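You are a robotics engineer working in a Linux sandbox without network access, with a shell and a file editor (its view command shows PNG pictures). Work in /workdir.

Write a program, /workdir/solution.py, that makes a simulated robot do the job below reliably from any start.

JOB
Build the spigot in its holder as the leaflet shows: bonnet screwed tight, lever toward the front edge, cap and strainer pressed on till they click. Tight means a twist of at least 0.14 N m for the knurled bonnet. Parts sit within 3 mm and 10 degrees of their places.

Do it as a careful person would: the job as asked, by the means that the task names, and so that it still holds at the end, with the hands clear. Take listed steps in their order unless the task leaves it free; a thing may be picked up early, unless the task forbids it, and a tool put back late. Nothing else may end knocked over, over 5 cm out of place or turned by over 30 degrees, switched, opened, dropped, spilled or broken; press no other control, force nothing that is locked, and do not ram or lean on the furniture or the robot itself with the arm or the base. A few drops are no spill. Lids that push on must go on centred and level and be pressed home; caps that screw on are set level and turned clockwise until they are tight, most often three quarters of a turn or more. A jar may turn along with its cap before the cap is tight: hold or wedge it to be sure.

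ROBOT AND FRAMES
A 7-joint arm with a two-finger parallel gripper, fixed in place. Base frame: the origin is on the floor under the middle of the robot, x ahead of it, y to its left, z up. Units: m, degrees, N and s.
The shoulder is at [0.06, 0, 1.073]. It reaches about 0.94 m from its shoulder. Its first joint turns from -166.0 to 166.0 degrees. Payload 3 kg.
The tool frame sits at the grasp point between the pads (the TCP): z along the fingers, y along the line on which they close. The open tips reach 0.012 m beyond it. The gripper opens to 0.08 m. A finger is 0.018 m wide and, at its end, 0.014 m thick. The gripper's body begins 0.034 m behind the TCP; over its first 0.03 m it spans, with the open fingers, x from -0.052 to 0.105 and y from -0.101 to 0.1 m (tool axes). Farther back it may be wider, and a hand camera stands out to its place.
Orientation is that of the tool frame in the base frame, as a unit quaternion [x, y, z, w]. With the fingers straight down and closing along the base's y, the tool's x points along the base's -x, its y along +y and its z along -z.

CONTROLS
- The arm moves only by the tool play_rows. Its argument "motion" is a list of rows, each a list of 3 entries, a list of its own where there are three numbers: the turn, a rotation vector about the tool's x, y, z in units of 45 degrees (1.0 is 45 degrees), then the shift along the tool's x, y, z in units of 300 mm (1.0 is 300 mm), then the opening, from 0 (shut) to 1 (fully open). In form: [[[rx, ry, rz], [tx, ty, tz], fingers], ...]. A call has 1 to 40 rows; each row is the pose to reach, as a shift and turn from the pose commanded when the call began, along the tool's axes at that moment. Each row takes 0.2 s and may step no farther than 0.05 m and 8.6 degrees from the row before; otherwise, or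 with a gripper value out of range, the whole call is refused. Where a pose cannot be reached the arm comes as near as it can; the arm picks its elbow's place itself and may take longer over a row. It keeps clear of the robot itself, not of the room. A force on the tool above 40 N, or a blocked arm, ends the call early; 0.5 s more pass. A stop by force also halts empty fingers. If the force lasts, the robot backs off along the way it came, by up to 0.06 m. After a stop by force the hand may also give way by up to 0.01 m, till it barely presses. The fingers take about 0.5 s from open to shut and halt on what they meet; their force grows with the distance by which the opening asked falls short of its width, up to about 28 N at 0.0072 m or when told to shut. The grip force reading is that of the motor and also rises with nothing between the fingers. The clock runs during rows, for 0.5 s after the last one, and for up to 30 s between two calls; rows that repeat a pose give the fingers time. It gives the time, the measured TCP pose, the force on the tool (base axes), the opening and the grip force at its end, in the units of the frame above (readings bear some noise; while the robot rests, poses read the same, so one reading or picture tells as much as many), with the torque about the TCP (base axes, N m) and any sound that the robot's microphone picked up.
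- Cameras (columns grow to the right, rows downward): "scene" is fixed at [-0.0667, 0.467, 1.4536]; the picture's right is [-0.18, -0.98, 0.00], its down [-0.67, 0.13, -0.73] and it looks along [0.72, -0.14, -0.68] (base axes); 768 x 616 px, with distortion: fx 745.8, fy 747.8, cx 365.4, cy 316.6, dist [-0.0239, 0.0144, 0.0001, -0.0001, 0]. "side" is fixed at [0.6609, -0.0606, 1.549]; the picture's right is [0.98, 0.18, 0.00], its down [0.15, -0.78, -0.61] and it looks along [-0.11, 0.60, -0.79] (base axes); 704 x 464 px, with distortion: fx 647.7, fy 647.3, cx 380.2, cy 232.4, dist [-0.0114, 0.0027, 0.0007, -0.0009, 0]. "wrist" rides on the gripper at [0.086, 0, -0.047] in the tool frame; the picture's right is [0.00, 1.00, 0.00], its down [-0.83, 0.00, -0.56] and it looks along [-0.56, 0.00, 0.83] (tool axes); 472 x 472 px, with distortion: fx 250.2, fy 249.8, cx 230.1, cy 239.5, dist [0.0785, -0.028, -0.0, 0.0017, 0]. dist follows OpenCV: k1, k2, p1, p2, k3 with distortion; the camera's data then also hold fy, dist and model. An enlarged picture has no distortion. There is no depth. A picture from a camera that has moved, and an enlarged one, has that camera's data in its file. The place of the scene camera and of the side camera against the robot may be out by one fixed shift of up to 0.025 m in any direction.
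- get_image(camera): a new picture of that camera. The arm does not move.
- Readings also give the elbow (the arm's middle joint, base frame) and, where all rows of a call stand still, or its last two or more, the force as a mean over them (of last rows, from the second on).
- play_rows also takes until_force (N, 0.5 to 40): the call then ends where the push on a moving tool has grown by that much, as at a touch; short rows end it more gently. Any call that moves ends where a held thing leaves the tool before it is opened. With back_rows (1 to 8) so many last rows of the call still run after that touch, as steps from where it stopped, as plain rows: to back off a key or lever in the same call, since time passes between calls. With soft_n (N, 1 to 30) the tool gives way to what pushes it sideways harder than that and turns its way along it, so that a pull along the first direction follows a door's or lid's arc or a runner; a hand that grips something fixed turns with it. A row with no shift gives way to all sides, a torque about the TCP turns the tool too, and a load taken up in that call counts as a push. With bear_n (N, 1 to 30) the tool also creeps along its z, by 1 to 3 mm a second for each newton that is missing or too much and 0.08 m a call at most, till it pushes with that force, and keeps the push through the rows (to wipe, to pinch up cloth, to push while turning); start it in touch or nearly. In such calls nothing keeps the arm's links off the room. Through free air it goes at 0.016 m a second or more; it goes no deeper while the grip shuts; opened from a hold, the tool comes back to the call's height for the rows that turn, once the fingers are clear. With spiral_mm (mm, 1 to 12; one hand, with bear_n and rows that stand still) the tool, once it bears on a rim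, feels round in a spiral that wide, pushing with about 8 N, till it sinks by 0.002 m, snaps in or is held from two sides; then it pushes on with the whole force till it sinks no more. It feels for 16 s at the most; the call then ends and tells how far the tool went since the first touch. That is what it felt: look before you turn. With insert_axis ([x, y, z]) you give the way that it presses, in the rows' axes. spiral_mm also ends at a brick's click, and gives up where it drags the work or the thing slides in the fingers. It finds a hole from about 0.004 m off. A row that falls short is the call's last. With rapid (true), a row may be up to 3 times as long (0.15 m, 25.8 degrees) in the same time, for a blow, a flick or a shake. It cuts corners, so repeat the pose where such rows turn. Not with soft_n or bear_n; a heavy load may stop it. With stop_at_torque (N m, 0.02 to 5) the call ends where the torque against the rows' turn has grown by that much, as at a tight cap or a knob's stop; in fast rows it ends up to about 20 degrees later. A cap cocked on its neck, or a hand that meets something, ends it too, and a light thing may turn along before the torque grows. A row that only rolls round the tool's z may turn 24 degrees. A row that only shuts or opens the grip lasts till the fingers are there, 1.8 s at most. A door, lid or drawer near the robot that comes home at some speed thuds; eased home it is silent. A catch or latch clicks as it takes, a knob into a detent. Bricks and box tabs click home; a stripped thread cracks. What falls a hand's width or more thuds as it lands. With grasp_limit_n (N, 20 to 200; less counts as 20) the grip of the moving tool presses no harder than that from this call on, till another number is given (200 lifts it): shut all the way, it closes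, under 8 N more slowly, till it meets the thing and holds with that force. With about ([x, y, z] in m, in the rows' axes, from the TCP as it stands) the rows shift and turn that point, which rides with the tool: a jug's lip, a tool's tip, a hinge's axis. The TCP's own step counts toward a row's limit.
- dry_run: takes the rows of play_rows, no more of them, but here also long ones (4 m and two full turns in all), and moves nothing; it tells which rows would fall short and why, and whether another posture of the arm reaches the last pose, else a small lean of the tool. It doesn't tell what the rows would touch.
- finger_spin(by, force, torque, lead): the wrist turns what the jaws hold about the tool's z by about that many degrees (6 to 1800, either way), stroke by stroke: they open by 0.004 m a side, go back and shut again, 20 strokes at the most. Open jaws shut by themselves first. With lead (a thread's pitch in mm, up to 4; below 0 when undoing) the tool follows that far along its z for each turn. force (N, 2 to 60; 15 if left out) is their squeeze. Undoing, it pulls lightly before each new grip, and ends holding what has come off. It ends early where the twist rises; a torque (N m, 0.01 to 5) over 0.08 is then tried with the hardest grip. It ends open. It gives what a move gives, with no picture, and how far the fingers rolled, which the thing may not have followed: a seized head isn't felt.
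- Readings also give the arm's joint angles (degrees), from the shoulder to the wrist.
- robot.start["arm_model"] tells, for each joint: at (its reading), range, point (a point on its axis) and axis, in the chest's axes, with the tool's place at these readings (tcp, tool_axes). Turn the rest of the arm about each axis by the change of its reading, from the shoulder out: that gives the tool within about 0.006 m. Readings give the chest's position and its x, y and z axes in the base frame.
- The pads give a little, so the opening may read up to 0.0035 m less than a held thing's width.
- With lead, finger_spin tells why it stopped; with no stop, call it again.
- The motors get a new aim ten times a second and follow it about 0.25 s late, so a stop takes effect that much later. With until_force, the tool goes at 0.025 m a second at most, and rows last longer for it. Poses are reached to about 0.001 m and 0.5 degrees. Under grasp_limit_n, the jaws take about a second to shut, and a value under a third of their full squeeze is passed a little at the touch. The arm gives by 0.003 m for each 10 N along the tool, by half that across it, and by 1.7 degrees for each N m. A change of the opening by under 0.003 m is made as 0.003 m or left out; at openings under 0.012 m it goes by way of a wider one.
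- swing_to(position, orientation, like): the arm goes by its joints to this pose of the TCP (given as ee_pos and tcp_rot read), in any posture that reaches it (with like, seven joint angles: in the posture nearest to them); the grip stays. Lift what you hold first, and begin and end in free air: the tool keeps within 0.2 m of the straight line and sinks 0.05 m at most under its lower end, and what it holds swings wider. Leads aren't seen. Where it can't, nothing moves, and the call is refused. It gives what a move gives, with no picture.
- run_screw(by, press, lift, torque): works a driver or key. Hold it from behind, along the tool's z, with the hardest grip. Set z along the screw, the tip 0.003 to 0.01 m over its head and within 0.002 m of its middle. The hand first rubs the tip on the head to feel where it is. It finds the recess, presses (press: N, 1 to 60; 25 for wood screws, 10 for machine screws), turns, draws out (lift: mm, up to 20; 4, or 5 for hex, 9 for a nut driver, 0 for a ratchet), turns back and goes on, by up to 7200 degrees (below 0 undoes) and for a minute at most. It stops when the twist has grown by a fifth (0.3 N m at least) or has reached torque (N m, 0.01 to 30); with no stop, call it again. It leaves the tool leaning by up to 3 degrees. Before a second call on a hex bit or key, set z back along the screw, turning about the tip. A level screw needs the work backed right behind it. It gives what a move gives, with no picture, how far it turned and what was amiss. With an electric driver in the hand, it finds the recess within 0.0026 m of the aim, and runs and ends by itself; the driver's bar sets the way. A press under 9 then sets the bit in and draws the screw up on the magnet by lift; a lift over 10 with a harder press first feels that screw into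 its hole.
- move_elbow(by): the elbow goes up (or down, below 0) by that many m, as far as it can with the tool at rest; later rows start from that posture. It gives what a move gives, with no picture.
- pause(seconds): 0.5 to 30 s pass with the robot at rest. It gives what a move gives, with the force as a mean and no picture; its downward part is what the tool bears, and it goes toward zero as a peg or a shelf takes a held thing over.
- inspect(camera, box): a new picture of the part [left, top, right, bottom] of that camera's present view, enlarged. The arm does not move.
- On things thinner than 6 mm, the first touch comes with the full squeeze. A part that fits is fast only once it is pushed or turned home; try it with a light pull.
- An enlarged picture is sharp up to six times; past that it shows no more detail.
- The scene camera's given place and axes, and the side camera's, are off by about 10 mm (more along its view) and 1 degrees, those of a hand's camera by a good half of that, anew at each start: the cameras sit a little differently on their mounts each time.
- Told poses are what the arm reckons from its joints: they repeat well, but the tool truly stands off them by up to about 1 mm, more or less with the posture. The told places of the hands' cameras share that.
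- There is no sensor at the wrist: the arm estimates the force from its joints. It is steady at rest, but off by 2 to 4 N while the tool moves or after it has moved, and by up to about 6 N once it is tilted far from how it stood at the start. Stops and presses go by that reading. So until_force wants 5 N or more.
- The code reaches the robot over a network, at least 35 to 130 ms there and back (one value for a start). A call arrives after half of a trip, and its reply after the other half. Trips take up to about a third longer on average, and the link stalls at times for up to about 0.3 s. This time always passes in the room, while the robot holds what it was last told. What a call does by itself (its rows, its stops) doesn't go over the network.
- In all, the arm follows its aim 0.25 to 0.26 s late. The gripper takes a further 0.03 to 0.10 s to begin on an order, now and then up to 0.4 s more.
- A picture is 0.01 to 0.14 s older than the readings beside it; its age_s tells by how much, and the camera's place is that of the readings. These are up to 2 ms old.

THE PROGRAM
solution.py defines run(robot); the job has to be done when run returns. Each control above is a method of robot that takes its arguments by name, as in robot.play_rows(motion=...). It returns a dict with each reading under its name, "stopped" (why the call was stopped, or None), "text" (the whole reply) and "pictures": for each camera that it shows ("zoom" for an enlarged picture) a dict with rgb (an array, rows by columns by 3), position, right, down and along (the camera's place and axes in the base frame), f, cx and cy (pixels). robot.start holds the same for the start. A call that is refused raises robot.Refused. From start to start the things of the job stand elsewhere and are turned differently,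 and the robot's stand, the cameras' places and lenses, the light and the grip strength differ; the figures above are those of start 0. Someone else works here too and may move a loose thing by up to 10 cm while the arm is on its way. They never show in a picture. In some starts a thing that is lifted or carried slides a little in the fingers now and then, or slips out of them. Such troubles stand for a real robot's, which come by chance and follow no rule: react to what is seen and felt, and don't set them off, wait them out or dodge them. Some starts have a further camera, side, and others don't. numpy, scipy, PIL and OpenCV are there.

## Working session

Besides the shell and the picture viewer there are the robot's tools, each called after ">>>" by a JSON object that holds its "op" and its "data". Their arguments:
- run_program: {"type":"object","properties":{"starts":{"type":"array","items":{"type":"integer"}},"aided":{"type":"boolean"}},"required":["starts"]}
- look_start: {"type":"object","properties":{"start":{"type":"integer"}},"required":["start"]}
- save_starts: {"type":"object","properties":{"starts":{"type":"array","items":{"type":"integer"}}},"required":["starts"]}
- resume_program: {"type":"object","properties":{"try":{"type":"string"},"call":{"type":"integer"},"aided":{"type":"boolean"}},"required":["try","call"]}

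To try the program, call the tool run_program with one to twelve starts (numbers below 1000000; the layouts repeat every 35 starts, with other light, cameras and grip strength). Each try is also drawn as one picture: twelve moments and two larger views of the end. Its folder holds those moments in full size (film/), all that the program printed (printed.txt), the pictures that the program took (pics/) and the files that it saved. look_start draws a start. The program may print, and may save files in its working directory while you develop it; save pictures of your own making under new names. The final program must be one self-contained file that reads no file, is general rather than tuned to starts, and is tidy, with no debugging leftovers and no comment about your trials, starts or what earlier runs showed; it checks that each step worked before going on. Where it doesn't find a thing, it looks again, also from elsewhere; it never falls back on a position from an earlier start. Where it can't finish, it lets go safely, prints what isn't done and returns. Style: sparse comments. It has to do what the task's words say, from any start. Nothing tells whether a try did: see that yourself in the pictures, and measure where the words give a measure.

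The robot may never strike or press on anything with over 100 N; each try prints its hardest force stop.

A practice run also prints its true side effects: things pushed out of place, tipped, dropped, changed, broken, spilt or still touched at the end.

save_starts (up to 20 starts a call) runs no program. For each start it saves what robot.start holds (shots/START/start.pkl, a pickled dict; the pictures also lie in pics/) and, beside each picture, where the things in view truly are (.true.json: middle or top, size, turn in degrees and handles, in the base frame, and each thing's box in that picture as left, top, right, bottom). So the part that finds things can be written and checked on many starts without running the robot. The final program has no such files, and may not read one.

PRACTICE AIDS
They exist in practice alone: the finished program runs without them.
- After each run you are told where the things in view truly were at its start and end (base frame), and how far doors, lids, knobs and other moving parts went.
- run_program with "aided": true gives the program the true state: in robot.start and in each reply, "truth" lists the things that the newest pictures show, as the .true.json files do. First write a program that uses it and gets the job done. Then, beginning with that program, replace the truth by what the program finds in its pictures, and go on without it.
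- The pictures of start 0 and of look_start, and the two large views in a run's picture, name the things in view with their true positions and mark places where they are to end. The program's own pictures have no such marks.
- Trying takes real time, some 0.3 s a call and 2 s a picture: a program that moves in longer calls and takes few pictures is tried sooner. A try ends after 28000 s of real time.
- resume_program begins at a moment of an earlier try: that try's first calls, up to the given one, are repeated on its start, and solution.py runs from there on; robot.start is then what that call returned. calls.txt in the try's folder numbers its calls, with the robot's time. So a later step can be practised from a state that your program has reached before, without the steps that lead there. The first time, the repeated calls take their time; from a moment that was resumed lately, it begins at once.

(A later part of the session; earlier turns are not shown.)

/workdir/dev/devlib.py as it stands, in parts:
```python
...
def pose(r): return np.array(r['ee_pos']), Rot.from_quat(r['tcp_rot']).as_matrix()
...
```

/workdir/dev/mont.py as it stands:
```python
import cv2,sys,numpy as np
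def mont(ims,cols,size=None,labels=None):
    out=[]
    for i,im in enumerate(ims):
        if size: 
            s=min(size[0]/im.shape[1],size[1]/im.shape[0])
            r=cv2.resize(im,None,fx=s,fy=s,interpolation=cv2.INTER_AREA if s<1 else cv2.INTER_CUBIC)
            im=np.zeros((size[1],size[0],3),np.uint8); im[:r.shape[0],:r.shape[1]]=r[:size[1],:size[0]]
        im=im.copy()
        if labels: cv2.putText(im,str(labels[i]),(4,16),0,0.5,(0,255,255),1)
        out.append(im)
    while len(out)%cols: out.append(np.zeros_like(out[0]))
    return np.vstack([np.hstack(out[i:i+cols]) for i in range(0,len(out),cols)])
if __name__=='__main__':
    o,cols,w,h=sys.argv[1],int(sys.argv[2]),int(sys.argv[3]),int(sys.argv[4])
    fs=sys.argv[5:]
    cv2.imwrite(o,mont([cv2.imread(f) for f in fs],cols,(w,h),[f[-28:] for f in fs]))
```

```bash
mkdir -p /workdir/src; cd /workdir; cat > src/a_geom.py <<'E'
"""Builds the crock spigot in its holder. Lengths are in mm and angles in degrees; poses are 4x4 matrices."""
import itertools

import cv2
import numpy as np
from scipy.optimize import least_squares
from scipy.spatial import cKDTree
from scipy.spatial.transform import Rotation

TABLE = 740.0
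X, Y, Z = np.eye(3)


# ---------------------------------------------------------------- poses

def shift(x=0.0, y=0.0, z=0.0):
    T = np.eye(4)
    T[:3, 3] = x, y, z
    return T


def turn(axis, angle=1.0):
    T = np.eye(4)
    T[:3, :3] = cv2.Rodrigues(np.radians(np.asarray(axis, float) * angle))[0]
    return T


def frame(axes, origin):
    T = shift(*origin)
    T[:3, :3] = axes
    return T


def inv(T):
    return frame(T[:3, :3].T, -T[:3, :3].T @ T[:3, 3])


def apply(T, points):
    return np.asarray(points, float) @ T[:3, :3].T + T[:3, 3]


def unit(v):
    return v / np.maximum(np.linalg.norm(v, axis=-1, keepdims=True), 1e-9)


def rotvec(T):
    return Rotation.from_matrix(T[:3, :3]).as_rotvec(degrees=True)


def heading(v):
    return np.degrees(np.arctan2(v[1], v[0]))


def wrap(angle, period=360.0):
    return (angle + period / 2) % period - period / 2


def between(a, b):
    return np.degrees(np.arccos(np.clip(unit(a) @ unit(b), -1, 1)))


def nudge(T, step, about):
    """T shifted by step[:3] and turned by step[3:] about a point, in the outer frame."""
    return shift(*(about + step[:3])) @ turn(step[3:]) @ shift(*-about) @ T

E
cat > src/b_shape.py <<'E'

# ---------------------------------------------------------------- shapes

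class Shape:
    """Convex solids, for hiding and clearance, and the edges that show in a picture."""

    def __init__(self, spacing=1.5):
        self.spacing = spacing
        self.solids, self.barrels = [], []
        self.points, self.tangents = np.zeros((0, 3)), np.zeros((0, 3))

    def _solid(self, outline, span, T):
        a = np.array(outline, float)
        d = np.roll(a, -1, 0) - a
        n = unit(np.c_[d[:, 1], -d[:, 0]])
        n *= np.sign(np.sum(n * (a - a.mean(0))))
        keep = np.ones(len(a), bool) if span else (a[:, 0] > 0) | (d[:, 0] != 0)
        self.solids.append((inv(T), n[keep], np.sum(n * a, 1)[keep], span))

    def lathe(self, outline, T=np.eye(4)):
        self._solid(outline, None, T)

    def tube(self, inner, outer, z0, z1, T=np.eye(4), outlined=True):
        self.lathe([(inner, z0), (outer, z0), (outer, z1), (inner, z1)], T)
        if outlined:
            self.barrels.append((T, outer, z0, z1))

    def prism(self, outline, z0, z1, T=np.eye(4)):
        self._solid(outline, (z0, z1), T)

    def box(self, x, y, z, T=np.eye(4)):
        self.prism([(x[0], y[0]), (x[1], y[0]), (x[1], y[1]), (x[0], y[1])], *sorted(z), T)

    def _edge(self, points, tangents, T):
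        self.points = np.vstack([self.points, apply(T, points)])
        self.tangents = np.vstack([self.tangents, unit(tangents) @ T[:3, :3].T])

    def circle(self, r, z, T=np.eye(4), arc=(0, 360)):
        n = max(4, int(np.radians(arc[1] - arc[0]) * max(round(r), 4) / self.spacing))
        a = np.radians(arc[0] + (arc[1] - arc[0]) * (np.arange(n) + 0.5) / n)
        self._edge(np.c_[r * np.cos(a), r * np.sin(a), np.full(n, z)], np.c_[-np.sin(a), np.cos(a), 0 * a], T)

    def line(self, *corners, T=np.eye(4)):
        for a, b in zip(np.array(corners[:-1], float), np.array(corners[1:], float)):
            n = max(3, int(np.linalg.norm(b - a) / self.spacing))
            self._edge(a + np.outer((np.arange(n) + 0.5) / n, b - a), np.tile(b - a, (n, 1)), T)

    def port(self, wall, r, z, angle):
        """The edge of a cross hole of radius r in a round wall."""
        a = (np.arange(14) + 0.5) * 2 * np.pi / 14
        y, x = r * np.cos(a), np.sqrt(wall ** 2 - (r * np.cos(a)) ** 2)
        self._edge(np.c_[x, y, z + r * np.sin(a)], np.c_[y * np.sin(a) / x, -np.sin(a), np.cos(a)], turn(Z, angle))

    def distance(self, points):
        """Distance from the solids, negative inside; near corners it is a little short."""
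        best = np.full(len(points), np.inf)
        for T, n, c, span in self.solids:
            p = apply(T, points)
            if span:
                d = np.maximum((n @ p[:, :2].T - c[:, None]).max(0), np.maximum(span[0] - p[:, 2], p[:, 2] - span[1]))
            else:
                d = (n @ np.array([np.hypot(p[:, 0], p[:, 1]), p[:, 2]]) - c[:, None]).max(0)
            best = np.minimum(best, d)
        return best

    def edges(self, eye):
        """Edge points and tangents, with the outlines of round walls as seen from eye."""
        points, tangents = [self.points], [self.tangents]
        for T, r, z0, z1 in self.barrels:
            e = apply(inv(T), eye)
            if np.hypot(e[0], e[1]) > 1.5 * r:
                n = max(3, int((z1 - z0) / self.spacing))
                z = z0 + (z1 - z0) * (np.arange(n) + 0.5) / n
                for side in (-1, 1):
                    a = np.arctan2(e[1], e[0]) + side * np.arccos(r / np.hypot(e[0], e[1]))
                    points.append(apply(T, np.c_[np.full(n, r * np.cos(a)), np.full(n, r * np.sin(a)), z]))
                    tangents.append(np.tile(T[:3, 2], (n, 1)))
        return np.vstack(points), np.vstack(tangents)


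RAY = np.r_[0.5, 1, 1.6, np.arange(2.5, 30, 1.5), np.arange(30, 80, 3)]


def hidden(points, eye, things):
    """Which points lie behind one of things, a list of (shape, pose, margin)."""
    rays = points[:, None] + unit(eye - points)[:, None] * RAY[:, None]
    out = np.zeros(len(points), bool)
    for shape, T, margin in things:
        left = np.flatnonzero(~out)
        d = shape.distance(apply(inv(T), rays[left].reshape(-1, 3))).reshape(len(left), len(RAY))
        out[left] = (d < margin).any(1)
    return out

E
cat > src/d_vision.py <<'E'

# ---------------------------------------------------------------- pictures

class View:
    """An undistorted picture with its camera pose and its oriented edge points."""

    def __init__(self, picture, pose):
        self.rgb = np.ascontiguousarray(picture["rgb"])
        self.f, self.centre = picture["f"], np.array([picture["cx"], picture["cy"]])
        self.size = np.array(self.rgb.shape[1::-1])
        self.pose = pose
        self.screens = []
        self.maps = None
        self._find_edges()

    @property
    def eye(self):
        return self.pose[:3, 3]

    def _find_edges(self):
        image = cv2.GaussianBlur(np.sqrt(self.rgb.astype(np.float32) + 12), (0, 0), 1.1)
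        gx, gy = (cv2.Scharr(image, -1, a, 1 - a) / 32 for a in (1, 0))
        xx, yy, xy = (gx * gx).sum(2), (gy * gy).sum(2), (gx * gy).sum(2)
        strength = np.sqrt((xx + yy + np.hypot(xx - yy, 2 * xy)) / 2)
        v, u = np.nonzero(strength[3:-3, 3:-3] > max(0.11, 2.8 * np.median(strength)))
        u, v = u + 3, v + 3
        angle = np.arctan2(2 * xy[v, u], xx[v, u] - yy[v, u]) / 2
        at, normal = np.c_[u, v].astype(float), np.c_[np.cos(angle), np.sin(angle)]
        mid = strength[v, u]
        lo, hi, far_lo, far_hi = (sample(strength, at + k * normal) for k in (-1, 1, -3, 3))
        peak = (mid > lo) & (mid >= hi) & (np.minimum(far_lo, far_hi) < 0.6 * mid)
        offset = (lo - hi)[peak] / (2 * (lo + hi - 2 * mid)[peak])
        self.edge_normal = normal[peak]
        self.edge_at = at[peak] + offset[:, None] * self.edge_normal
        self.edge_strength = mid[peak]
        self.tree = cKDTree(self.edge_at)

    def project(self, points):
        p = (points - self.eye) @ self.pose[:3, :3]
        return self.centre + self.f * p[..., :2] / np.maximum(p[..., 2:], 1)

    def normals(self, points, tangents):
        """Picture places of edge points, and the edges' normals there."""
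        at = self.project(points)
        d = unit(self.project(points + 0.1 * tangents) - at)
        return at, np.stack([d[..., 1], -d[..., 0]], -1)

    def inside(self, at, border=4):
        return ((at > border) & (at < self.size - 1 - border)).all(-1)

    def scale(self, point):
        """Pixels to a millimetre at a point."""
        return self.f / max((point - self.eye) @ self.pose[:3, 2], 1)

    def on_level(self, at, z):
        ray = np.concatenate([(at - self.centre) / self.f, np.ones(at.shape[:-1] + (1,))], -1) @ self.pose[:3, :3].T
        return self.eye + ray * (z - self.eye[2]) / np.minimum(ray[..., 2:], -1e-3)

    def edge_distance(self, at, normal):
        """Pixels to the nearest edge of like direction, to the nearest pixel."""
        if self.maps is None:
            angle = np.degrees(np.arctan2(self.edge_normal[:, 1], self.edge_normal[:, 0]))
            u, v = np.rint(self.edge_at).astype(int).T
            self.maps = np.zeros((12, *self.rgb.shape[:2]), np.float32)
            for k in range(12):
                mask, like = np.ones(self.rgb.shape[:2], np.uint8), abs(wrap(angle - 15 * k, 180)) < 16
                mask[v[like], u[like]] = 0
                self.maps[k] = cv2.distanceTransform(mask, cv2.DIST_L2, 3)
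        k = np.rint(np.degrees(np.arctan2(normal[..., 1], normal[..., 0])) / 15).astype(int) % 12
        p = np.clip(np.rint(at).astype(int), 0, self.size - 1)
        return self.maps[k, p[..., 1], p[..., 0]]

    def nearest(self, at, normal, reach):
        """For each model point the signed pixel gap to the nearest like edge, nan where there is none."""
        gap = np.full(len(at), np.nan)
        if len(self.edge_at) and len(at):
            d, i = self.tree.query(at, k=int(np.clip(5 * reach, 8, 40)), distance_upper_bound=reach + 0.7)
            i = np.minimum(i, len(self.edge_at) - 1)
            n = self.edge_normal[i]
            like = np.einsum("ijk,ik->ij", n, normal)
            d = np.where(abs(like) > 0.94, d, np.inf)
            best, rows = d.argmin(1), np.arange(len(at))
            found = np.isfinite(d[rows, best])
            across = np.sum((self.edge_at[i[rows, best]] - at) * n[rows, best], 1)
            gap[found] = across[found] / like[rows, best][found]
        return gap


def sample(image, at):
    u, v = np.clip(at, 0, np.array(image.shape[1::-1]) - 1.001).T
    i, j = v.astype(int), u.astype(int)
    a, b = v - i, u - j
    return (image[i, j] * (1 - b) + image[i, j + 1] * b) * (1 - a) + (image[i + 1, j] * (1 - b) + image[i + 1, j + 1] * b) * a


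def visible(shape, T, view):
    """The edge points and tangents of a shape, in its own frame, that a view would show."""
    points, tangents = shape.edges(apply(inv(T), view.eye))
    placed = apply(T, points)
    keep = view.inside(view.project(placed))
    keep &= abs(np.sum(unit(placed - view.eye) * (tangents @ T[:3, :3].T), 1)) < 0.97
    keep[keep] = ~hidden(placed[keep], view.eye, [(shape, T, -0.08)] + view.screens)
    return points[keep], tangents[keep]


def gaps(view, T, points, tangents, reach):
    at, normal = view.normals(apply(T, points), tangents @ T[:3, :3].T)
    return normal, view.nearest(at, normal, reach)


def refine(shape, T, views, slack, reaches=(1.5, 0.8, 0.4, 0.25), prior=None):
    """Fits a pose to the edges. slack: how far it may be from prior in x, y, z (mm) and about them (degrees).

    Returns the pose and the share of its edges that the views show."""
    prior = T if prior is None else prior
    free = np.flatnonzero(slack)
    weight = 1 / np.array(slack, float)[free] ** 2
    for reach in reaches:
        seen = [(view, *visible(shape, T, view)) for view in views]
        for _ in range(3):
            about = apply(T, shape.middle)
            off = np.r_[about - apply(prior, shape.middle), rotvec(T @ inv(prior))][free]
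            A, b = np.diag(weight), -weight * off
            for view, points, tangents in seen:
                pixels = max(reach * view.scale(about), 1.2)
                normal, gap = gaps(view, T, points, tangents, pixels)
                ok = np.isfinite(gap)
                placed = apply(T, points[ok])
                p = (placed - view.eye) @ view.pose[:3, :3]
                n = normal[ok]
                g = np.c_[n, -np.sum(n * p[:, :2], 1) / p[:, 2]] * (view.f / p[:, 2:]) @ view.pose[:3, :3].T
                J = np.c_[g, np.radians(np.cross(placed - about, g))][:, free]
                w = 0.5 / (1 + (2.5 * gap[ok] / pixels) ** 2) ** 2 / max(1, pixels / 2) ** 2
                A, b = A + (J.T * w) @ J, b + (J.T * w) @ gap[ok]
            step = np.zeros(6)
            step[free] = np.linalg.solve(A, b)
            T = nudge(T, step, about)
    return T, support(shape, T, views, seen)


def support(shape, T, views, seen=None):
    hits, count = 0.0, 8
    for view, points, tangents in seen or [(view, *visible(shape, T, view)) for view in views]:
        pixels = max(0.2 * view.scale(apply(T, shape.middle)), 1.2)
        gap = gaps(view, T, points, tangents, pixels)[1]
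        hits += np.nansum(np.clip(1.3 - abs(gap) / pixels, 0, 1))
        count += len(points)
    return hits / count


def sweep(shape, T, views, offsets, blur):
    """Coarse scores of the pose T shifted by each of offsets; blur is the gap (mm) that still counts."""
    score, count = np.zeros(len(offsets)), np.full(len(offsets), 6.0)
    for view in views:
        points, tangents = visible(shape, T, view)
        stride = max(1, len(points) // 90)
        placed = apply(T, points[::stride])
        normal = view.normals(placed, tangents[::stride] @ T[:3, :3].T)[1]
        at = view.project(placed + offsets[:, None])
        inside = view.inside(at)
        pixels = max(blur * view.scale(apply(T, shape.middle)), 1.5)
        score += (np.clip(1 - view.edge_distance(at, normal) / pixels, 0, 1) * inside).sum(1)
        count += len(placed)
    return score / count


def grid(extent, step):
    axes = [np.arange(-int(e / step), int(e / step) + 1) * step for e in extent]
    return np.stack(np.meshgrid(*axes), -1).reshape(-1, 3).astype(float)


def search(shape, guesses, views, extent, step, slack, keep=4):
    """The best fit within extent (mm along x, y, z) of any of the guesses: (pose, support)."""
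    offsets, found = grid(extent, step), []
    for T in guesses:
        score = sweep(shape, T, views, offsets, 1.3 * step)
        for _ in range(2):
            k = score.argmax()
            found.append((score[k], shift(*offsets[k]) @ T))
            score[np.linalg.norm(offsets - offsets[k], axis=1) < 1.8 * step] = -1
    found.sort(key=lambda item: -item[0])
    reaches = [r for r in (3.2, 1.6, 0.8) if r < 1.7 * step] + [0.4, 0.25]
    return max((refine(shape, T, views, slack, reaches) for _, T in found[:keep]), key=lambda fit: fit[1])

E
cat > dev/dims.py <<'E'
# parametrised models, for measuring
from lib import *
AX=turn(Y,90)   # local z along +x
def holder(d):
    s=Shape(3.0); w,l,top,fl,inn,ch=d['w'],d['l'],d['top'],d['fl'],d['inn'],d['ch']
    s.box((-d['pw'],d['pw']),(-d['pl'],d['pl']),(0,d['ph'])); s.box((-w,w),(-l,l),(d['ph'],fl))
    for sy in (-1,1):
        s.prism([(-fl,sy*l),(-top,sy*l),(-top,sy*(inn+ch)),(-top+ch,sy*inn),(-fl,sy*inn)],-w,w,AX)
        s.line((-w,sy*(inn+ch),top),(-w,sy*l,top),(w,sy*l,top),(w,sy*(inn+ch),top),(-w,sy*(inn+ch),top))
        s.line((-d['px'],sy*inn,top-ch),(d['px'],sy*inn,top-ch))
        s.line((-w,sy*l,d['ph']),(w,sy*l,d['ph']))
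        s.line((-d['px'],sy*inn,fl),(d['px'],sy*inn,fl))
        for sx in (-1,1):
            s.box((sx*d['px'],sx*w),(sy*d['py'],sy*inn),(fl,top-1))
            s.line((sx*w,sy*l,d['ph']),(sx*w,sy*l,top))
            s.line((sx*w,sy*d['py'],fl),(sx*w,sy*d['py'],top-2))
            s.line((sx*d['px'],sy*d['py'],fl),(sx*d['px'],sy*d['py'],top-2))
            s.circle(d['sr'],d['sz'],shift(sx*d['sx'],sy*d['sy']))
    for sx in (-1,1):
        s.line((sx*w,-l,d['ph']),(sx*w,l,d['ph'])); s.line((sx*w,-d['py'],fl),(sx*w,d['py'],fl))
    s.line((d['t0'],d['ty'],d['tz']),(d['t1'],d['ty']-d['th'],d['tz']),(d['t1'],d['ty']+d['th'],d['tz']),(d['t0'],d['ty'],d['tz']))
    s.middle=np.array([0,0,36.]); return s
def body(d):
    s=Shape(); A=shift(z=d['az'])@AX
    s.tube(d['ri'],d['ro'],d['b'],d['h']-d['co']); s.tube(0,d['ro']-1,0,4,outlined=False); s.tube(d['ri']+d['c'],d['rt'],30,d['h'],outlined=False)
    s.circle(d['rt'],d['h']); s.circle(d['ri']+d['c'],d['h']); s.circle(d['ri'],d['h']-d['c2']); s.circle(d['ro'],d['b'])
    s.tube(0,d['rs'],d['f1'],d['e']-d['ce'],A); s.tube(0,d['rs'],15,d['f0'],A,False); s.tube(0,d['rf'],d['f0'],d['f1'],A)
    s.circle(d['rf'],d['f0'],A); s.circle(d['rf'],d['f1'],A); s.circle(d['rs'],d['e']-d['ce'],A); s.circle(d['re'],d['e'],A); s.circle(d['rs'],d['seam'],A); s.circle(d['rs'],d['f1'],A)
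    s.tube(0,d['re'],50,d['e'],A,False)
    s.tube(0,d['rp'],d['px'],-16,shift(z=d['pz'])@AX); s.tube(0,d['rq'],d['qz'],d['pz'],shift(x=d['px'])); s.circle(d['rq'],d['qz'],shift(x=d['px']))
    r=d['rp']; s.lathe([(0,-r),(.7*r,-.7*r),(r,0),(.7*r,.7*r),(0,r)],shift(d['px'],0,d['pz']))
    s.middle=np.array([0,0,25.]); return s
def liner(d):
    s=Shape(); s.tube(d['ri'],d['ro'],0,d['h']-.5)
    s.circle(d['rt'],d['h']); s.circle(d['ri']+d['c'],d['h']); s.circle(d['ri'],d['h']-d['c2']); s.circle(d['ro'],d['b'])
    for a in (0,90,180,270): s.port(d['ro'],d['pr'],d['pz'],a)
    s.middle=np.array([0,0,20.]); return s
def core(d):
    s=Shape(1.0); s.tube(0,d['r'],d['b'],d['h']); s.circle(d['rt'],d['h']); s.circle(d['r'],d['b'])
    s.tube(0,d['rs'],d['h'],d['h1']); s.circle(d['rs'],d['h1']); s.circle(d['rs'],d['h'])
    a=d['a']; s.box((-a,a),(-a,a),(d['h1'],d['h2']))
    for k in range(4): s.line((a,-a,d['h1']+1.5),(a,-a,d['h2']),(a,a,d['h2']),T=turn(Z,90*k))
    s.tube(0,d['rp'],d['h2'],d['h3']); s.circle(d['rp'],d['h3']); s.circle(d['re'],d['h4']); s.tube(0,d['re'],d['h3'],d['h4'],outlined=False)
    for a in (90,270): s.port(d['r'],d['pr'],d['pz'],a)
    s.middle=np.array([0,0,35.]); return s
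def ring(d):
    s=Shape(); h=d['h']/2; c=d['c']; s.lathe([(d['ri'],-h+d['c2']),(d['ri']+c,-h),(d['ro'],-h),(d['ro'],h),(d['ri']+c,h),(d['ri'],h-d['c2'])]); s.barrels.append((np.eye(4),d['ro'],-h,h))
    for k in (-1,1): s.circle(d['ro'],k*h); s.circle(d['ri']+c,k*h); s.circle(d['ri'],k*(h-d['c2']))
    s.middle=np.zeros(3); return s
def bonnet(d):
    s=Shape(); s.tube(d['ri'],d['rt'],d['k'],d['h']); s.tube(17.5,d['ro'],0,d['k']); s.circle(d['rt'],d['h']); s.circle(d['ri'],d['h']); s.circle(d['ro'],0); s.circle(d['ro'],d['k'])
    s.middle=np.array([0,0,15.]); return s
def cap(d):
    s=Shape(1.0); s.tube(0,d['r'],0,d['h1']); s.lathe([(0,d['h1']),(d['r'],d['h1']),(d['rt'],d['h']),(0,d['h'])]); s.circle(d['r'],d['h1']); s.circle(d['rt'],d['h']); s.circle(d['r'],0)
    s.middle=np.array([0,0,10.]); return s
def strainer(d):
    s=Shape(); s.tube(d['ri'],d['ro'],0,d['h1']); s.tube(0,d['rm'],d['h1'],d['h2']); s.lathe([(0,d['h2']),(d['rm'],d['h2']),(d['re'],d['h']),(0,d['h'])])
    s.circle(d['ro'],0); s.circle(d['ro'],d['h1']); s.circle(d['ri']+d['c'],0); s.circle(d['ri'],d['c2']); s.circle(d['re'],d['h']); s.circle(d['rm'],d['h1'])
    s.middle=np.array([0,0,12.]); return s
D=dict(
holder=(holder,dict(w=22,l=34,top=55,fl=34,inn=17.5,ch=1.5,pw=32,pl=56,ph=8,px=17.6,py=9.,sr=3.3,sz=8.6,sx=20,sy=45,t0=-19.1,t1=-6,ty=-27,th=5,tz=55.5)),
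body=(body,dict(az=18,ri=13.4,ro=17,rt=16.5,b=1.5,h=36,co=.5,c=1.2,c2=1.2,rs=7.5,f0=23,f1=26,e=57,ce=1.5,rf=14,re=6,seam=46,rp=7,px=-36,pz=18,rq=7,qz=4)),
liner=(liner,dict(ri=10.5,ro=13,rt=13,h=30,c=1,c2=1,b=.5,pr=3,pz=14)),
core=(core,dict(r=10,b=.5,h=30,rt=10,rs=4.5,h1=45,a=3.5,h2=57,rp=2.5,h3=65,re=1.7,h4=66,pr=3.5,pz=14)),
seal=(ring,dict(h=5,ro=13,ri=5,c=1.2,c2=1.2)),
gasket=(ring,dict(h=6,ro=16,ri=8,c=1.2,c2=1.2)),
bonnet=(bonnet,dict(ri=5.2,rt=20.4,k=12,h=20,ro=21)),
cap=(cap,dict(r=8.5,h1=12.5,rt=6,h=15)),
strainer=(strainer,dict(ri=8,ro=11.5,h1=16,rm=10.5,h2=36,re=7,h=40,c=1.2,c2=1.2)))
E
cat > dev/lib.py <<'E'
import glob,os,pickle,sys,time
for _f in sorted(glob.glob('/workdir/src/*.py')): exec(compile(open(_f).read(),_f,'exec'))
from mont import mont
def told(c): return frame(np.array([c['right'],c['down'],c['along']]).T,np.array(c['position'])*1000)
def overlay(view,items,zoom=1):
    im=cv2.resize(view.rgb[:,:,::-1],None,fx=zoom,fy=zoom,interpolation=cv2.INTER_CUBIC).copy()
    for shape,T in items:
        p,t=visible(shape,T,view)
        if not len(p): continue
        px=max(0.2*view.scale(apply(T,shape.middle)),1.2)
        g=gaps(view,T,p,t,px)[1]
        for a,gg in zip(view.project(apply(T,p)),g):
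            cv2.circle(im,tuple(int(round(((x+.5)*zoom-.5)*8)) for x in a),9,(0,255,0) if np.isfinite(gg) else (255,0,255),-1,cv2.LINE_AA,3)
    return im
E
cat > dev/fit0.py <<'E'
from lib import *
import dims
L=pickle.load(open('runs/007_start0/log.pkl','rb'))['log']
he=shift(-2.806,3.327,6.221)@turn([0.2441,0.3599,0.1631])
G=dict(holder=shift(593.7,473.2,740)@turn(Z,-44.93),body=shift(437,559,740)@turn(Z,1),liner=shift(666,426,740)@turn(Z,46),core=shift(471,409,740)@turn(Z,50),
 seal=shift(716,389,755.5),gasket=shift(688,341,762)@turn(Z,-30)@turn(Y,90),bonnet=shift(524,610,740),cap=shift(528,395,740),strainer=shift(663,289,757)@turn(Z,-30)@turn(Y,93)@shift(z=-20))
ims=[];lab=[]
for n in sys.argv[1:]:
    f,d=dims.D[n]; s=f(d); V=[View(e['pic'],told(e['pic'])@he) for e in L if e['tag']==n]
    T,sc=search(s,[G[n]],V,(3,3,0),1,(3,3,1,0,0,3) if n not in('gasket','strainer') else (3,3,2,3,3,3))
    print(n,np.round(T[:3,3],2),np.round(rotvec(T),2),sc)
    for v in V[:4]: ims.append(overlay(v,[(s,T)])); lab.append(n)
cv2.imwrite('v/m1.png',mont(ims,4,(472,472),lab))
E
python3 dev/fit0.py holder body core liner
```

```text
holder [593.67 473.16 740.28] [  0.     0.   -44.98] 0.487180184904457
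body [440.19 556.17 739.97] [0.   0.   1.23] 0.14409488311308571
core [470.96 408.64 739.73] [ 0.    0.   50.61] 0.3869662007682937
liner [666.27 425.77 739.54] [ 0.    0.   46.31] 0.38303135488438783
```

View /workdir/v/m1.png

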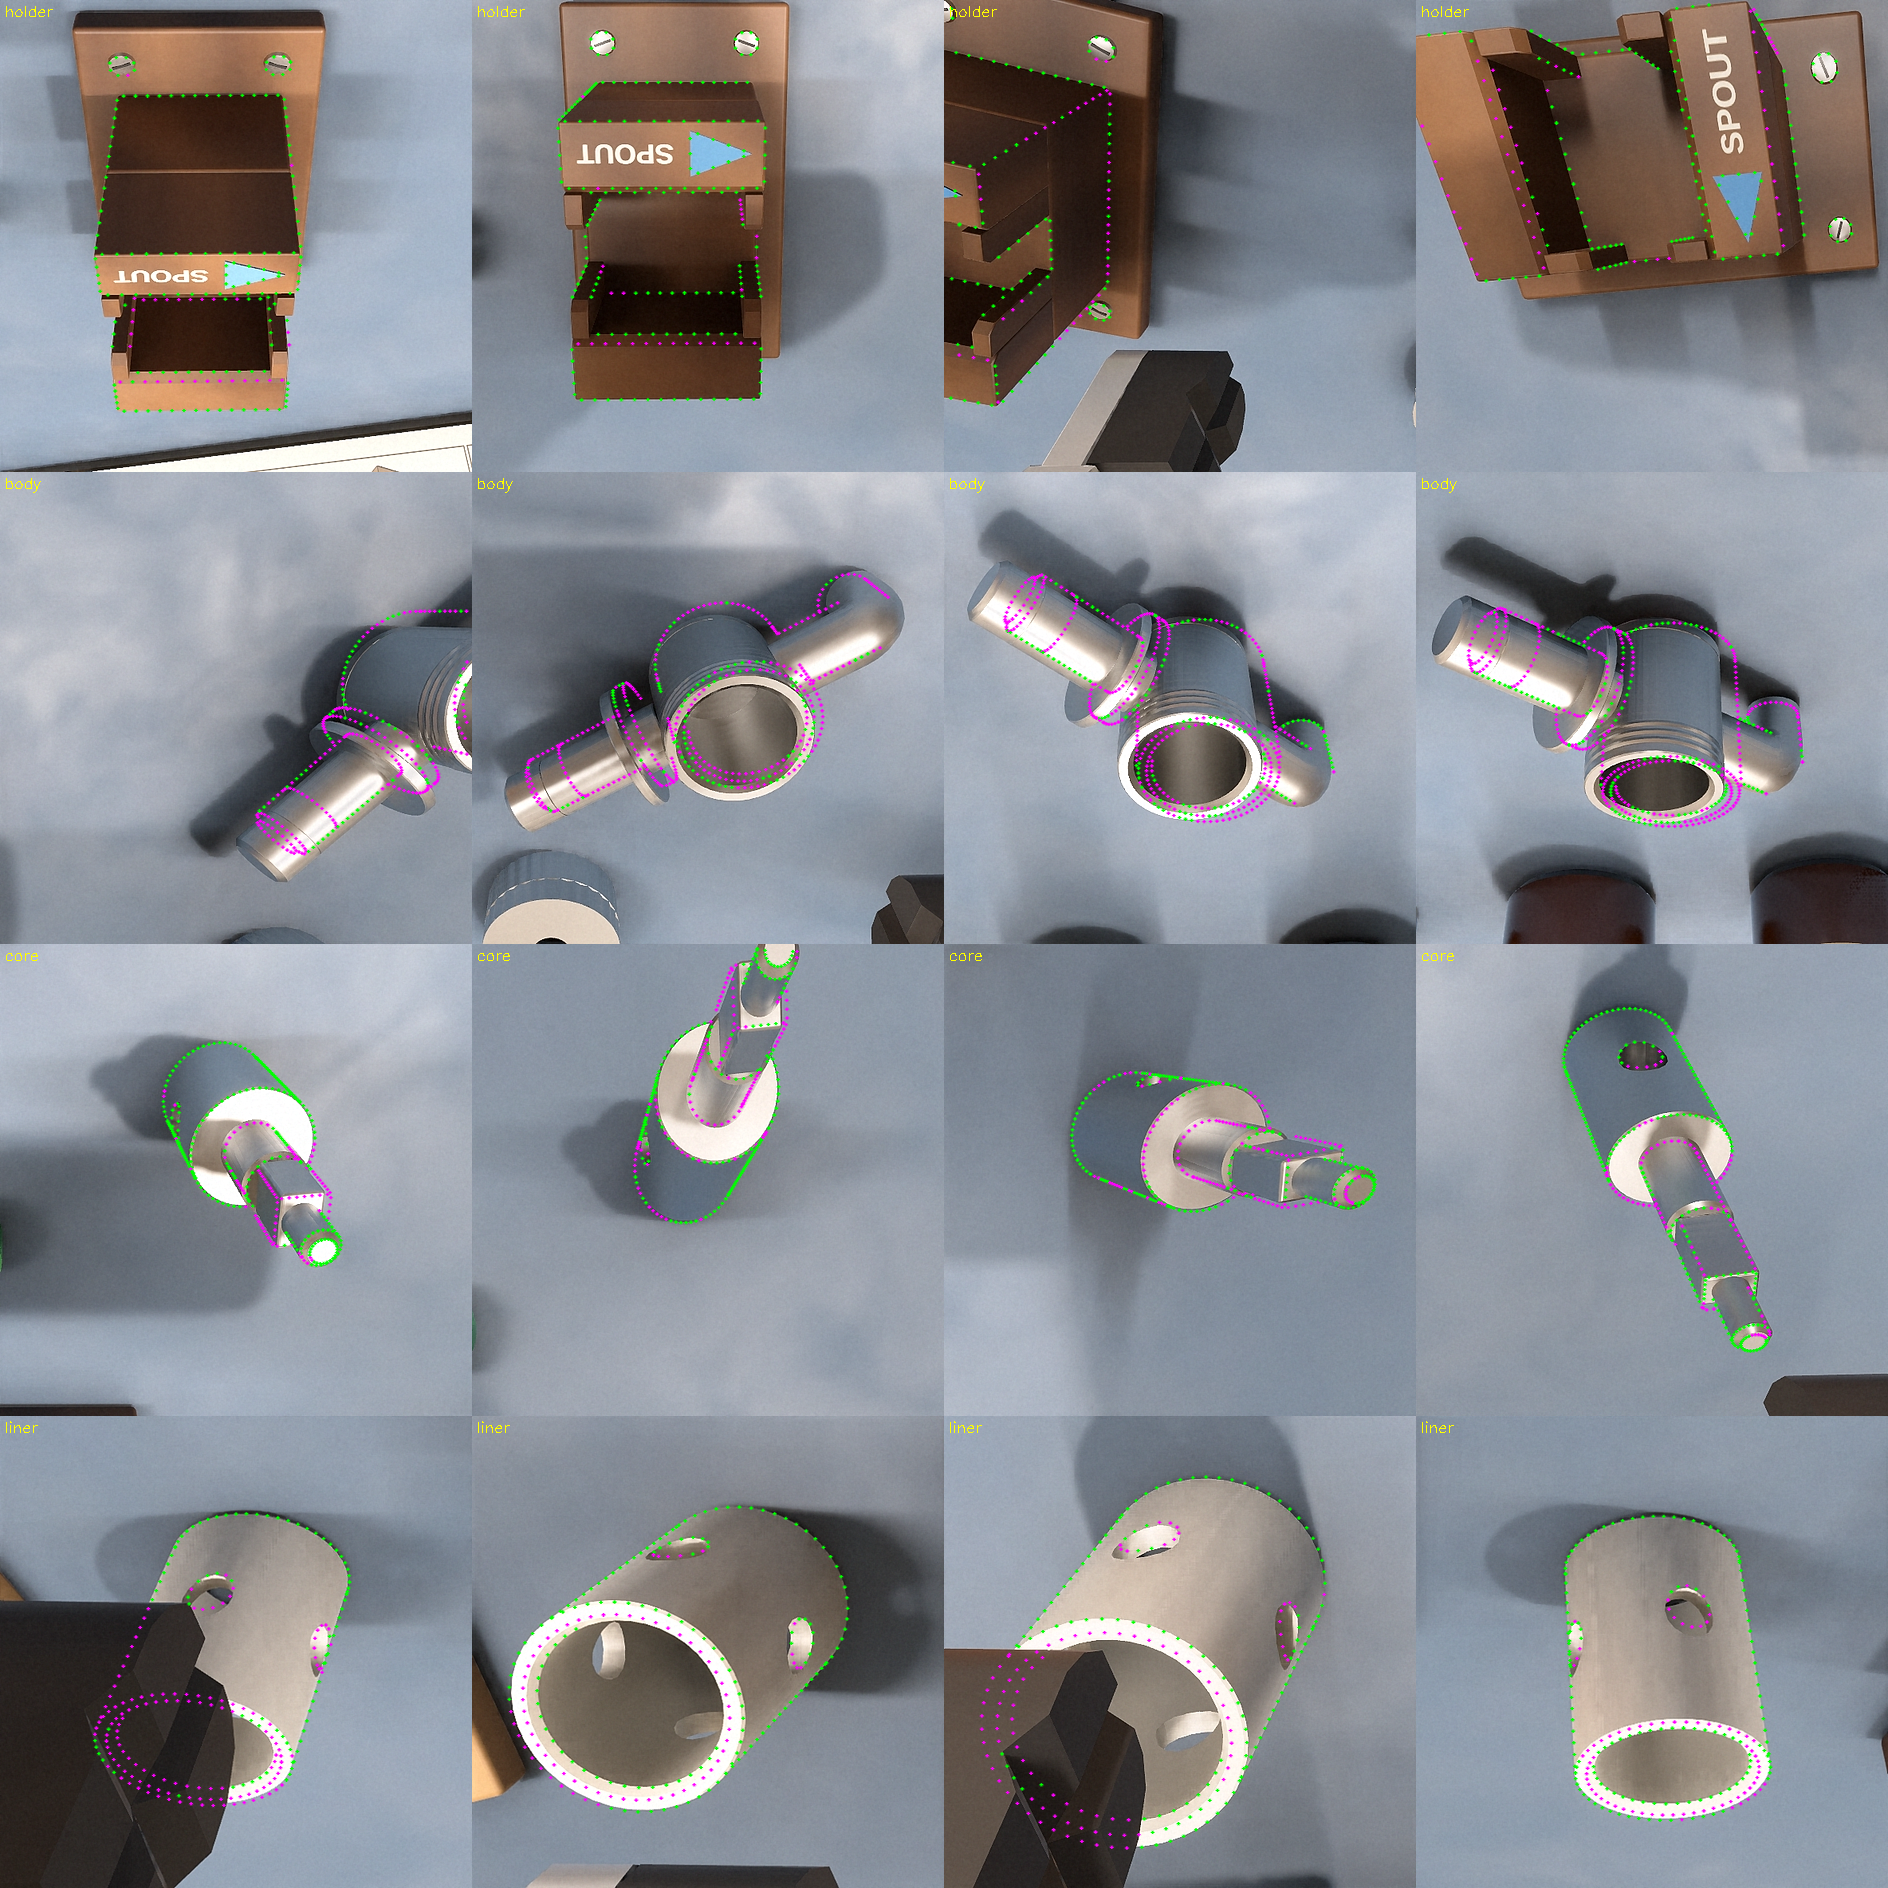

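```bash
cd /workdir; cat > dev/fitdims.py <<'E'
from lib import *
import dims
def fit_dims(name,T,V,d=None,fixed=(),dof=(1,1,0,0,0,1),reaches=(1.2,.8,.5,.35,.25,.2),nuis=0.25,f=None,quiet=False):
    f0,d0=dims.D.get(name,(f,d)); f=f or f0; d=dict(d or d0); keys=[k for k in d if k not in fixed]
    for k in d: d[k]+=1.37e-3*(1+list(d).index(k)%5)
    start=dict(d); free=np.flatnonzero(dof); S=np.zeros((len(V),3))
    for reach in reaches:
      for it in range(2):
        s=f(d); ss=[f({**d,k:d[k]+1e-5}) for k in keys]
        n=len(keys)+len(free)+3*len(V); A=np.zeros((n,n)); b=np.zeros(n)
        for i,v in enumerate(V):
            Ti=shift(*S[i])@T; eye=apply(inv(Ti),v.eye); P,Tn=s.edges(eye); W=apply(Ti,P)
            keep=v.inside(v.project(W)); keep[keep]=~hidden(W[keep],v.eye,[(s,Ti,-0.08)]+v.screens)
            about=apply(T,s.middle); px=max(reach*v.scale(about),1.2)
            nr,g=gaps(v,Ti,P,Tn,px); ok=keep&np.isfinite(g)
            p=(W[ok]-v.eye)@v.pose[:3,:3]; nn=nr[ok]
            G=np.c_[nn,-np.sum(nn*p[:,:2],1)/p[:,2]]*(v.f/p[:,2:])@v.pose[:3,:3].T
            J=np.zeros((ok.sum(),n))
            for j,s2 in enumerate(ss):
                P2=s2.edges(eye)[0]
                if len(P2)==len(P): J[:,j]=np.sum(G*((P2-P)[ok]@T[:3,:3].T),1)/1e-5
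            J[:,len(keys):len(keys)+len(free)]=np.c_[G,np.radians(np.cross(W[ok]-about,G))][:,free]
            J[:,n-3*len(V)+3*i:n-3*len(V)+3*i+3]=G
            w=1/(1+(2.5*g[ok]/px)**2)**2
            A+=(J.T*w)@J; b+=(J.T*w)@g[ok]
        pw=np.r_[np.full(len(keys),2.),np.full(len(free),.1),np.full(3*len(V),20/nuis**2)]
        off=np.r_[[d[k]-start[k] for k in keys],np.zeros(len(free)),S.ravel()]
        x=np.linalg.solve(A+np.diag(pw),b-pw*off)
        for j,k in enumerate(keys): d[k]+=x[j]
        st=np.zeros(6); st[free]=x[len(keys):len(keys)+len(free)]; T=nudge(T,st,about); S+=x[n-3*len(V):].reshape(-1,3)
    s=f(d); sd=np.sqrt(np.diag(np.linalg.inv(A+np.diag(pw))))
    if not quiet:
        print(name,np.round(T[:3,3],2),np.round(rotvec(T),2),'support',np.round([support(s,shift(*S[i])@T,[v]) for i,v in enumerate(V)],2),'shift rms',np.round(np.sqrt((S**2).mean(0)),2))
        print('   ',','.join(f"{k}={d[k]:.2f}"+('?' if k in keys and sd[keys.index(k)]>.15 else '') for k in d))
    return s,T,S,d
def rzmap(T,V,S,rs,zs):
    a=np.radians(np.arange(0,360,6.)); M=np.zeros((len(zs),len(rs)))
    for i,v in enumerate(V):
        Ti=shift(*S[i])@T
        for k,z in enumerate(zs):
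            P=np.stack([np.outer(rs,np.cos(a)),np.outer(rs,np.sin(a)),np.full((len(rs),len(a)),z)],-1); t=np.c_[-np.sin(a),np.cos(a),0*a]
            at,nr=v.normals(apply(Ti,P),t@Ti[:3,:3].T)
            M[k]+=(np.clip(1-v.edge_distance(at,nr)/2,0,1)*v.inside(at)).mean(1)/len(V)
    from scipy.ndimage import maximum_filter
    pk=np.argwhere((M==maximum_filter(M,7))); pk=sorted(pk,key=lambda p:-M[tuple(p)])[:12]
    print('   peaks r,z:',[(round(float(rs[j]),1),round(float(zs[k]),1),round(float(M[k,j]),2)) for k,j in pk])
E
cat > dev/fit1.py <<'E'
from fitdims import *
L=pickle.load(open('runs/007_start0/log.pkl','rb'))['log']
he=shift(-2.806,3.327,6.221)@turn([0.2441,0.3599,0.1631])
G=dict(holder=shift(593.7,473.2,740.2)@turn(Z,-44.93),body=shift(444,559,740)@turn(Z,1),liner=shift(666.3,425.8,740)@turn(Z,46),core=shift(471,408.6,740)@turn(Z,50),
 seal=shift(716,389,755.5),gasket=shift(688,341,762)@turn(Z,-30)@turn(Y,90),bonnet=shift(524,610,740),cap=shift(528,395,740),strainer=shift(663,289,757)@turn(Z,-30)@turn(Y,93)@shift(z=-20))
DOF=dict(gasket=(1,1,1,1,1,1),strainer=(1,1,1,1,1,1),seal=(1,1,1,0,0,0),holder=(1,1,1,0,0,1))
FIX=dict(holder=('pw','pl','ph'))
RZ=dict(body=(18,0,38),liner=(14,0,32),core=(11,25,68),seal=(14,-4,4),gasket=(17,-4,4),bonnet=(22,-1,22),cap=(10,-1,17),strainer=(13,-2,42))
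ims=[];lab=[]
bad=[4,26,37,19,27]
for n in sys.argv[1:]:
    f,d=dims.D[n]; s=f(d); V=[View(e['pic'],told(e['pic'])@he) for i,e in enumerate(L) if e['tag']==n and i not in bad]
    T,sc=search(s,[G[n]],V,(2,2,0) if n not in('gasket','strainer') else (3,3,2),1,(3,3,0,0,0,3) if n not in('gasket','strainer') else (3,3,2,3,3,3))
    s,T,S,d=fit_dims(n,T,V,dof=DOF.get(n,(1,1,0,0,0,1)),fixed=FIX.get(n,()))
    if n in RZ: r,z0,z1=RZ[n]; rzmap(T,V,S,np.arange(1,r,.1),np.arange(z0,z1,.1))
    if n=='body': rzmap(T@shift(z=d['az'])@dims.AX,V,S,np.arange(4,16,.1),np.arange(18,70,.1))
    for i,v in list(enumerate(V))[-2:]: ims.append(overlay(v,[(s,shift(*S[i])@T)])); lab.append(n)
cv2.imwrite('v/m1.png',mont(ims,4,(472,472),lab))
E
time python3 dev/fit1.py holder body core liner seal gasket bonnet cap strainer
```

```text
holder [593.77 473.2  739.62] [  0.     0.   -44.94] support [0.78 0.84 0.58 0.67 0.85 0.79 0.75] shift rms [0.06 0.04 0.03]
    w=21.80,l=33.83,top=55.83,fl=34.07,inn=17.61,ch=2.00,pw=32.00,pl=56.00,ph=8.01,px=17.87,py=8.75,sr=3.16,sz=8.73,sx=20.05,sy=45.09,t0=-19.22?,t1=-6.07,ty=-27.03,th=5.09,tz=56.31
body [443.4  558.99 740.  ] [0.   0.   1.34] support [0.52 0.64 0.67 0.66] shift rms [0.06 0.05 0.03]
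    az=17.19,ri=13.40,ro=17.08,rt=16.74,b=0.32,h=35.13,co=0.50?,c=1.27,c2=1.36,rs=8.02,f0=24.05,f1=26.94,e=57.39?,ce=1.49?,rf=15.68,re=6.16?,seam=46.06?,rp=7.52,px=-35.79?,pz=17.03,rq=6.75?,qz=3.90?
   peaks r,z: [(14.6, 35.2, 0.69), (16.8, 35.0, 0.66), (13.4, 33.8, 0.61), (17.1, 33.0, 0.37), (17.5, 33.6, 0.36), (16.8, 31.9, 0.34), (17.5, 28.4, 0.33), (16.9, 0.1, 0.31), (17.4, 31.5, 0.3), (15.6, 34.0, 0.29), (17.2, 30.1, 0.27), (17.3, 2.9, 0.27)]
   peaks r,z: [(15.7, 27.0, 0.54), (6.5, 62.1, 0.53), (15.9, 24.2, 0.43), (8.0, 60.6, 0.29), (4.5, 62.7, 0.25), (6.4, 26.6, 0.19), (12.2, 25.3, 0.18), (13.3, 25.7, 0.17), (7.5, 26.7, 0.17), (12.9, 25.3, 0.17), (9.0, 61.1, 0.17), (6.0, 60.1, 0.16)]
core [470.93 408.66 740.  ] [ 0.    0.   50.75] support [0.64 0.63 0.54 0.79 0.74 0.6  0.71 0.59] shift rms [0.1  0.09 0.04]
    r=10.02,b=0.59,h=29.45,rt=9.70,rs=5.00,h1=45.34,a=3.63,h2=56.74,rp=2.65,h3=64.81,re=1.82,h4=65.60,pr=3.91,pz=14.40
   peaks r,z: [(1.8, 65.6, 0.57), (9.7, 29.4, 0.56), (2.6, 64.8, 0.55), (9.8, 29.0, 0.54), (5.0, 43.9, 0.49), (5.0, 29.4, 0.39), (4.4, 44.5, 0.35), (2.6, 56.6, 0.34), (3.7, 42.7, 0.18), (5.0, 37.9, 0.16), (5.1, 31.8, 0.16), (2.7, 58.7, 0.16)]
liner [666.2  425.84 740.  ] [ 0.    0.   46.35] support [0.79 0.63 0.67 0.83 0.26 0.87] shift rms [0.08 0.14 0.07]
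    ri=10.35,ro=13.02,rt=13.06,h=29.50,c=0.84,c2=0.76,b=0.33,pr=3.42,pz=14.56
   peaks r,z: [(13.0, 29.3, 0.61), (10.3, 28.7, 0.55), (11.2, 29.7, 0.42), (13.0, 0.3, 0.36), (11.2, 27.4, 0.23), (12.2, 28.1, 0.22), (13.1, 11.6, 0.17), (10.4, 26.5, 0.16), (13.4, 30.6, 0.16), (9.3, 31.1, 0.15), (13.1, 27.4, 0.15), (13.1, 12.7, 0.15)]
seal [715.97 388.14 754.98] [0. 0. 0.] support [0.87 0.63 0.63 0.17 0.89] shift rms [0.06 0.13 0.06]
    h=4.51,ro=12.85,ri=5.46,c=1.04,c2=0.77
   peaks r,z: [(3.4, 0.5, 0.65), (6.5, 2.5, 0.64), (12.8, 2.2, 0.62), (5.5, 1.4, 0.57), (4.4, -0.4, 0.42), (12.8, -2.3, 0.36), (3.2, -0.2, 0.27), (4.7, 0.3, 0.26), (4.3, 1.2, 0.25), (5.1, -0.7, 0.24), (5.5, -1.5, 0.24), (3.8, 1.5, 0.23)]
gasket [688.13 340.32 761.07] [ 24.15  87.31 -23.36] support [0.64 0.61 0.71 0.21 0.68] shift rms [0.07 0.1  0.05]
    h=6.13,ro=15.85,ri=8.40,c=1.21,c2=1.26
   peaks r,z: [(15.8, -3.1, 0.38), (9.6, -3.1, 0.38), (8.4, -1.8, 0.35), (16.0, 2.8, 0.33), (15.3, 3.2, 0.29), (8.5, -2.7, 0.25), (4.9, 3.3, 0.23), (12.2, 3.2, 0.23), (9.0, -1.7, 0.23), (12.4, 2.8, 0.22), (8.8, -3.6, 0.22), (7.8, -3.9, 0.22)]
bonnet [524.16 609.69 740.  ] [0.   0.   0.24] support [0.6  0.86 0.79] shift rms [0.08 0.07 0.06]
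    ri=5.55,rt=20.73,k=11.50,h=19.67,ro=20.99
   peaks r,z: [(5.5, 19.7, 0.77), (20.7, 19.7, 0.68), (21.1, 11.6, 0.39), (20.9, -0.1, 0.31), (4.3, 20.9, 0.28), (3.4, 21.7, 0.25), (2.2, 16.3, 0.24), (4.0, 18.1, 0.21), (1.6, 16.0, 0.19), (3.3, 17.4, 0.19), (5.0, 13.7, 0.18), (1.2, 15.4, 0.18)]
cap [527.56 394.48 740.  ] [0.   0.   2.67] support [0.83 0.93 0.84 0.84 0.79 0.65 0.84 0.82] shift rms [0.13 0.11 0.09]
    r=8.52,h1=11.90,rt=6.01,h=14.44
   peaks r,z: [(6.0, 14.4, 0.86), (8.5, 11.9, 0.84), (8.5, -0.4, 0.39), (8.6, 9.8, 0.35), (8.6, 9.1, 0.33), (9.1, 10.8, 0.3), (8.6, 4.9, 0.12), (8.5, 5.5, 0.12), (8.5, 3.8, 0.12), (7.4, 9.5, 0.12), (8.6, 2.7, 0.11), (8.6, 7.2, 0.11)]
strainer [645.89 299.04 757.56] [ 24.05  90.2  -23.65] support [0.88 0.71 0.73 0.76] shift rms [0.11 0.1  0.05]
    ri=8.34,ro=11.49,h1=15.97,rm=10.52,h2=36.01?,re=7.61,h=39.94,c=1.33,c2=1.29
   peaks r,z: [(11.4, 0.0, 0.56), (9.7, 0.0, 0.4), (8.3, 1.2, 0.39), (11.3, 16.0, 0.39), (10.6, -0.2, 0.35), (10.5, 37.0, 0.28), (7.5, 40.0, 0.27), (7.3, 1.0, 0.24), (8.7, 16.1, 0.23), (6.7, -0.7, 0.23), (6.5, 0.8, 0.22), (2.4, -1.2, 0.21)]
real	0m19.640s
user	0m19.548s
sys	0m0.252s
```

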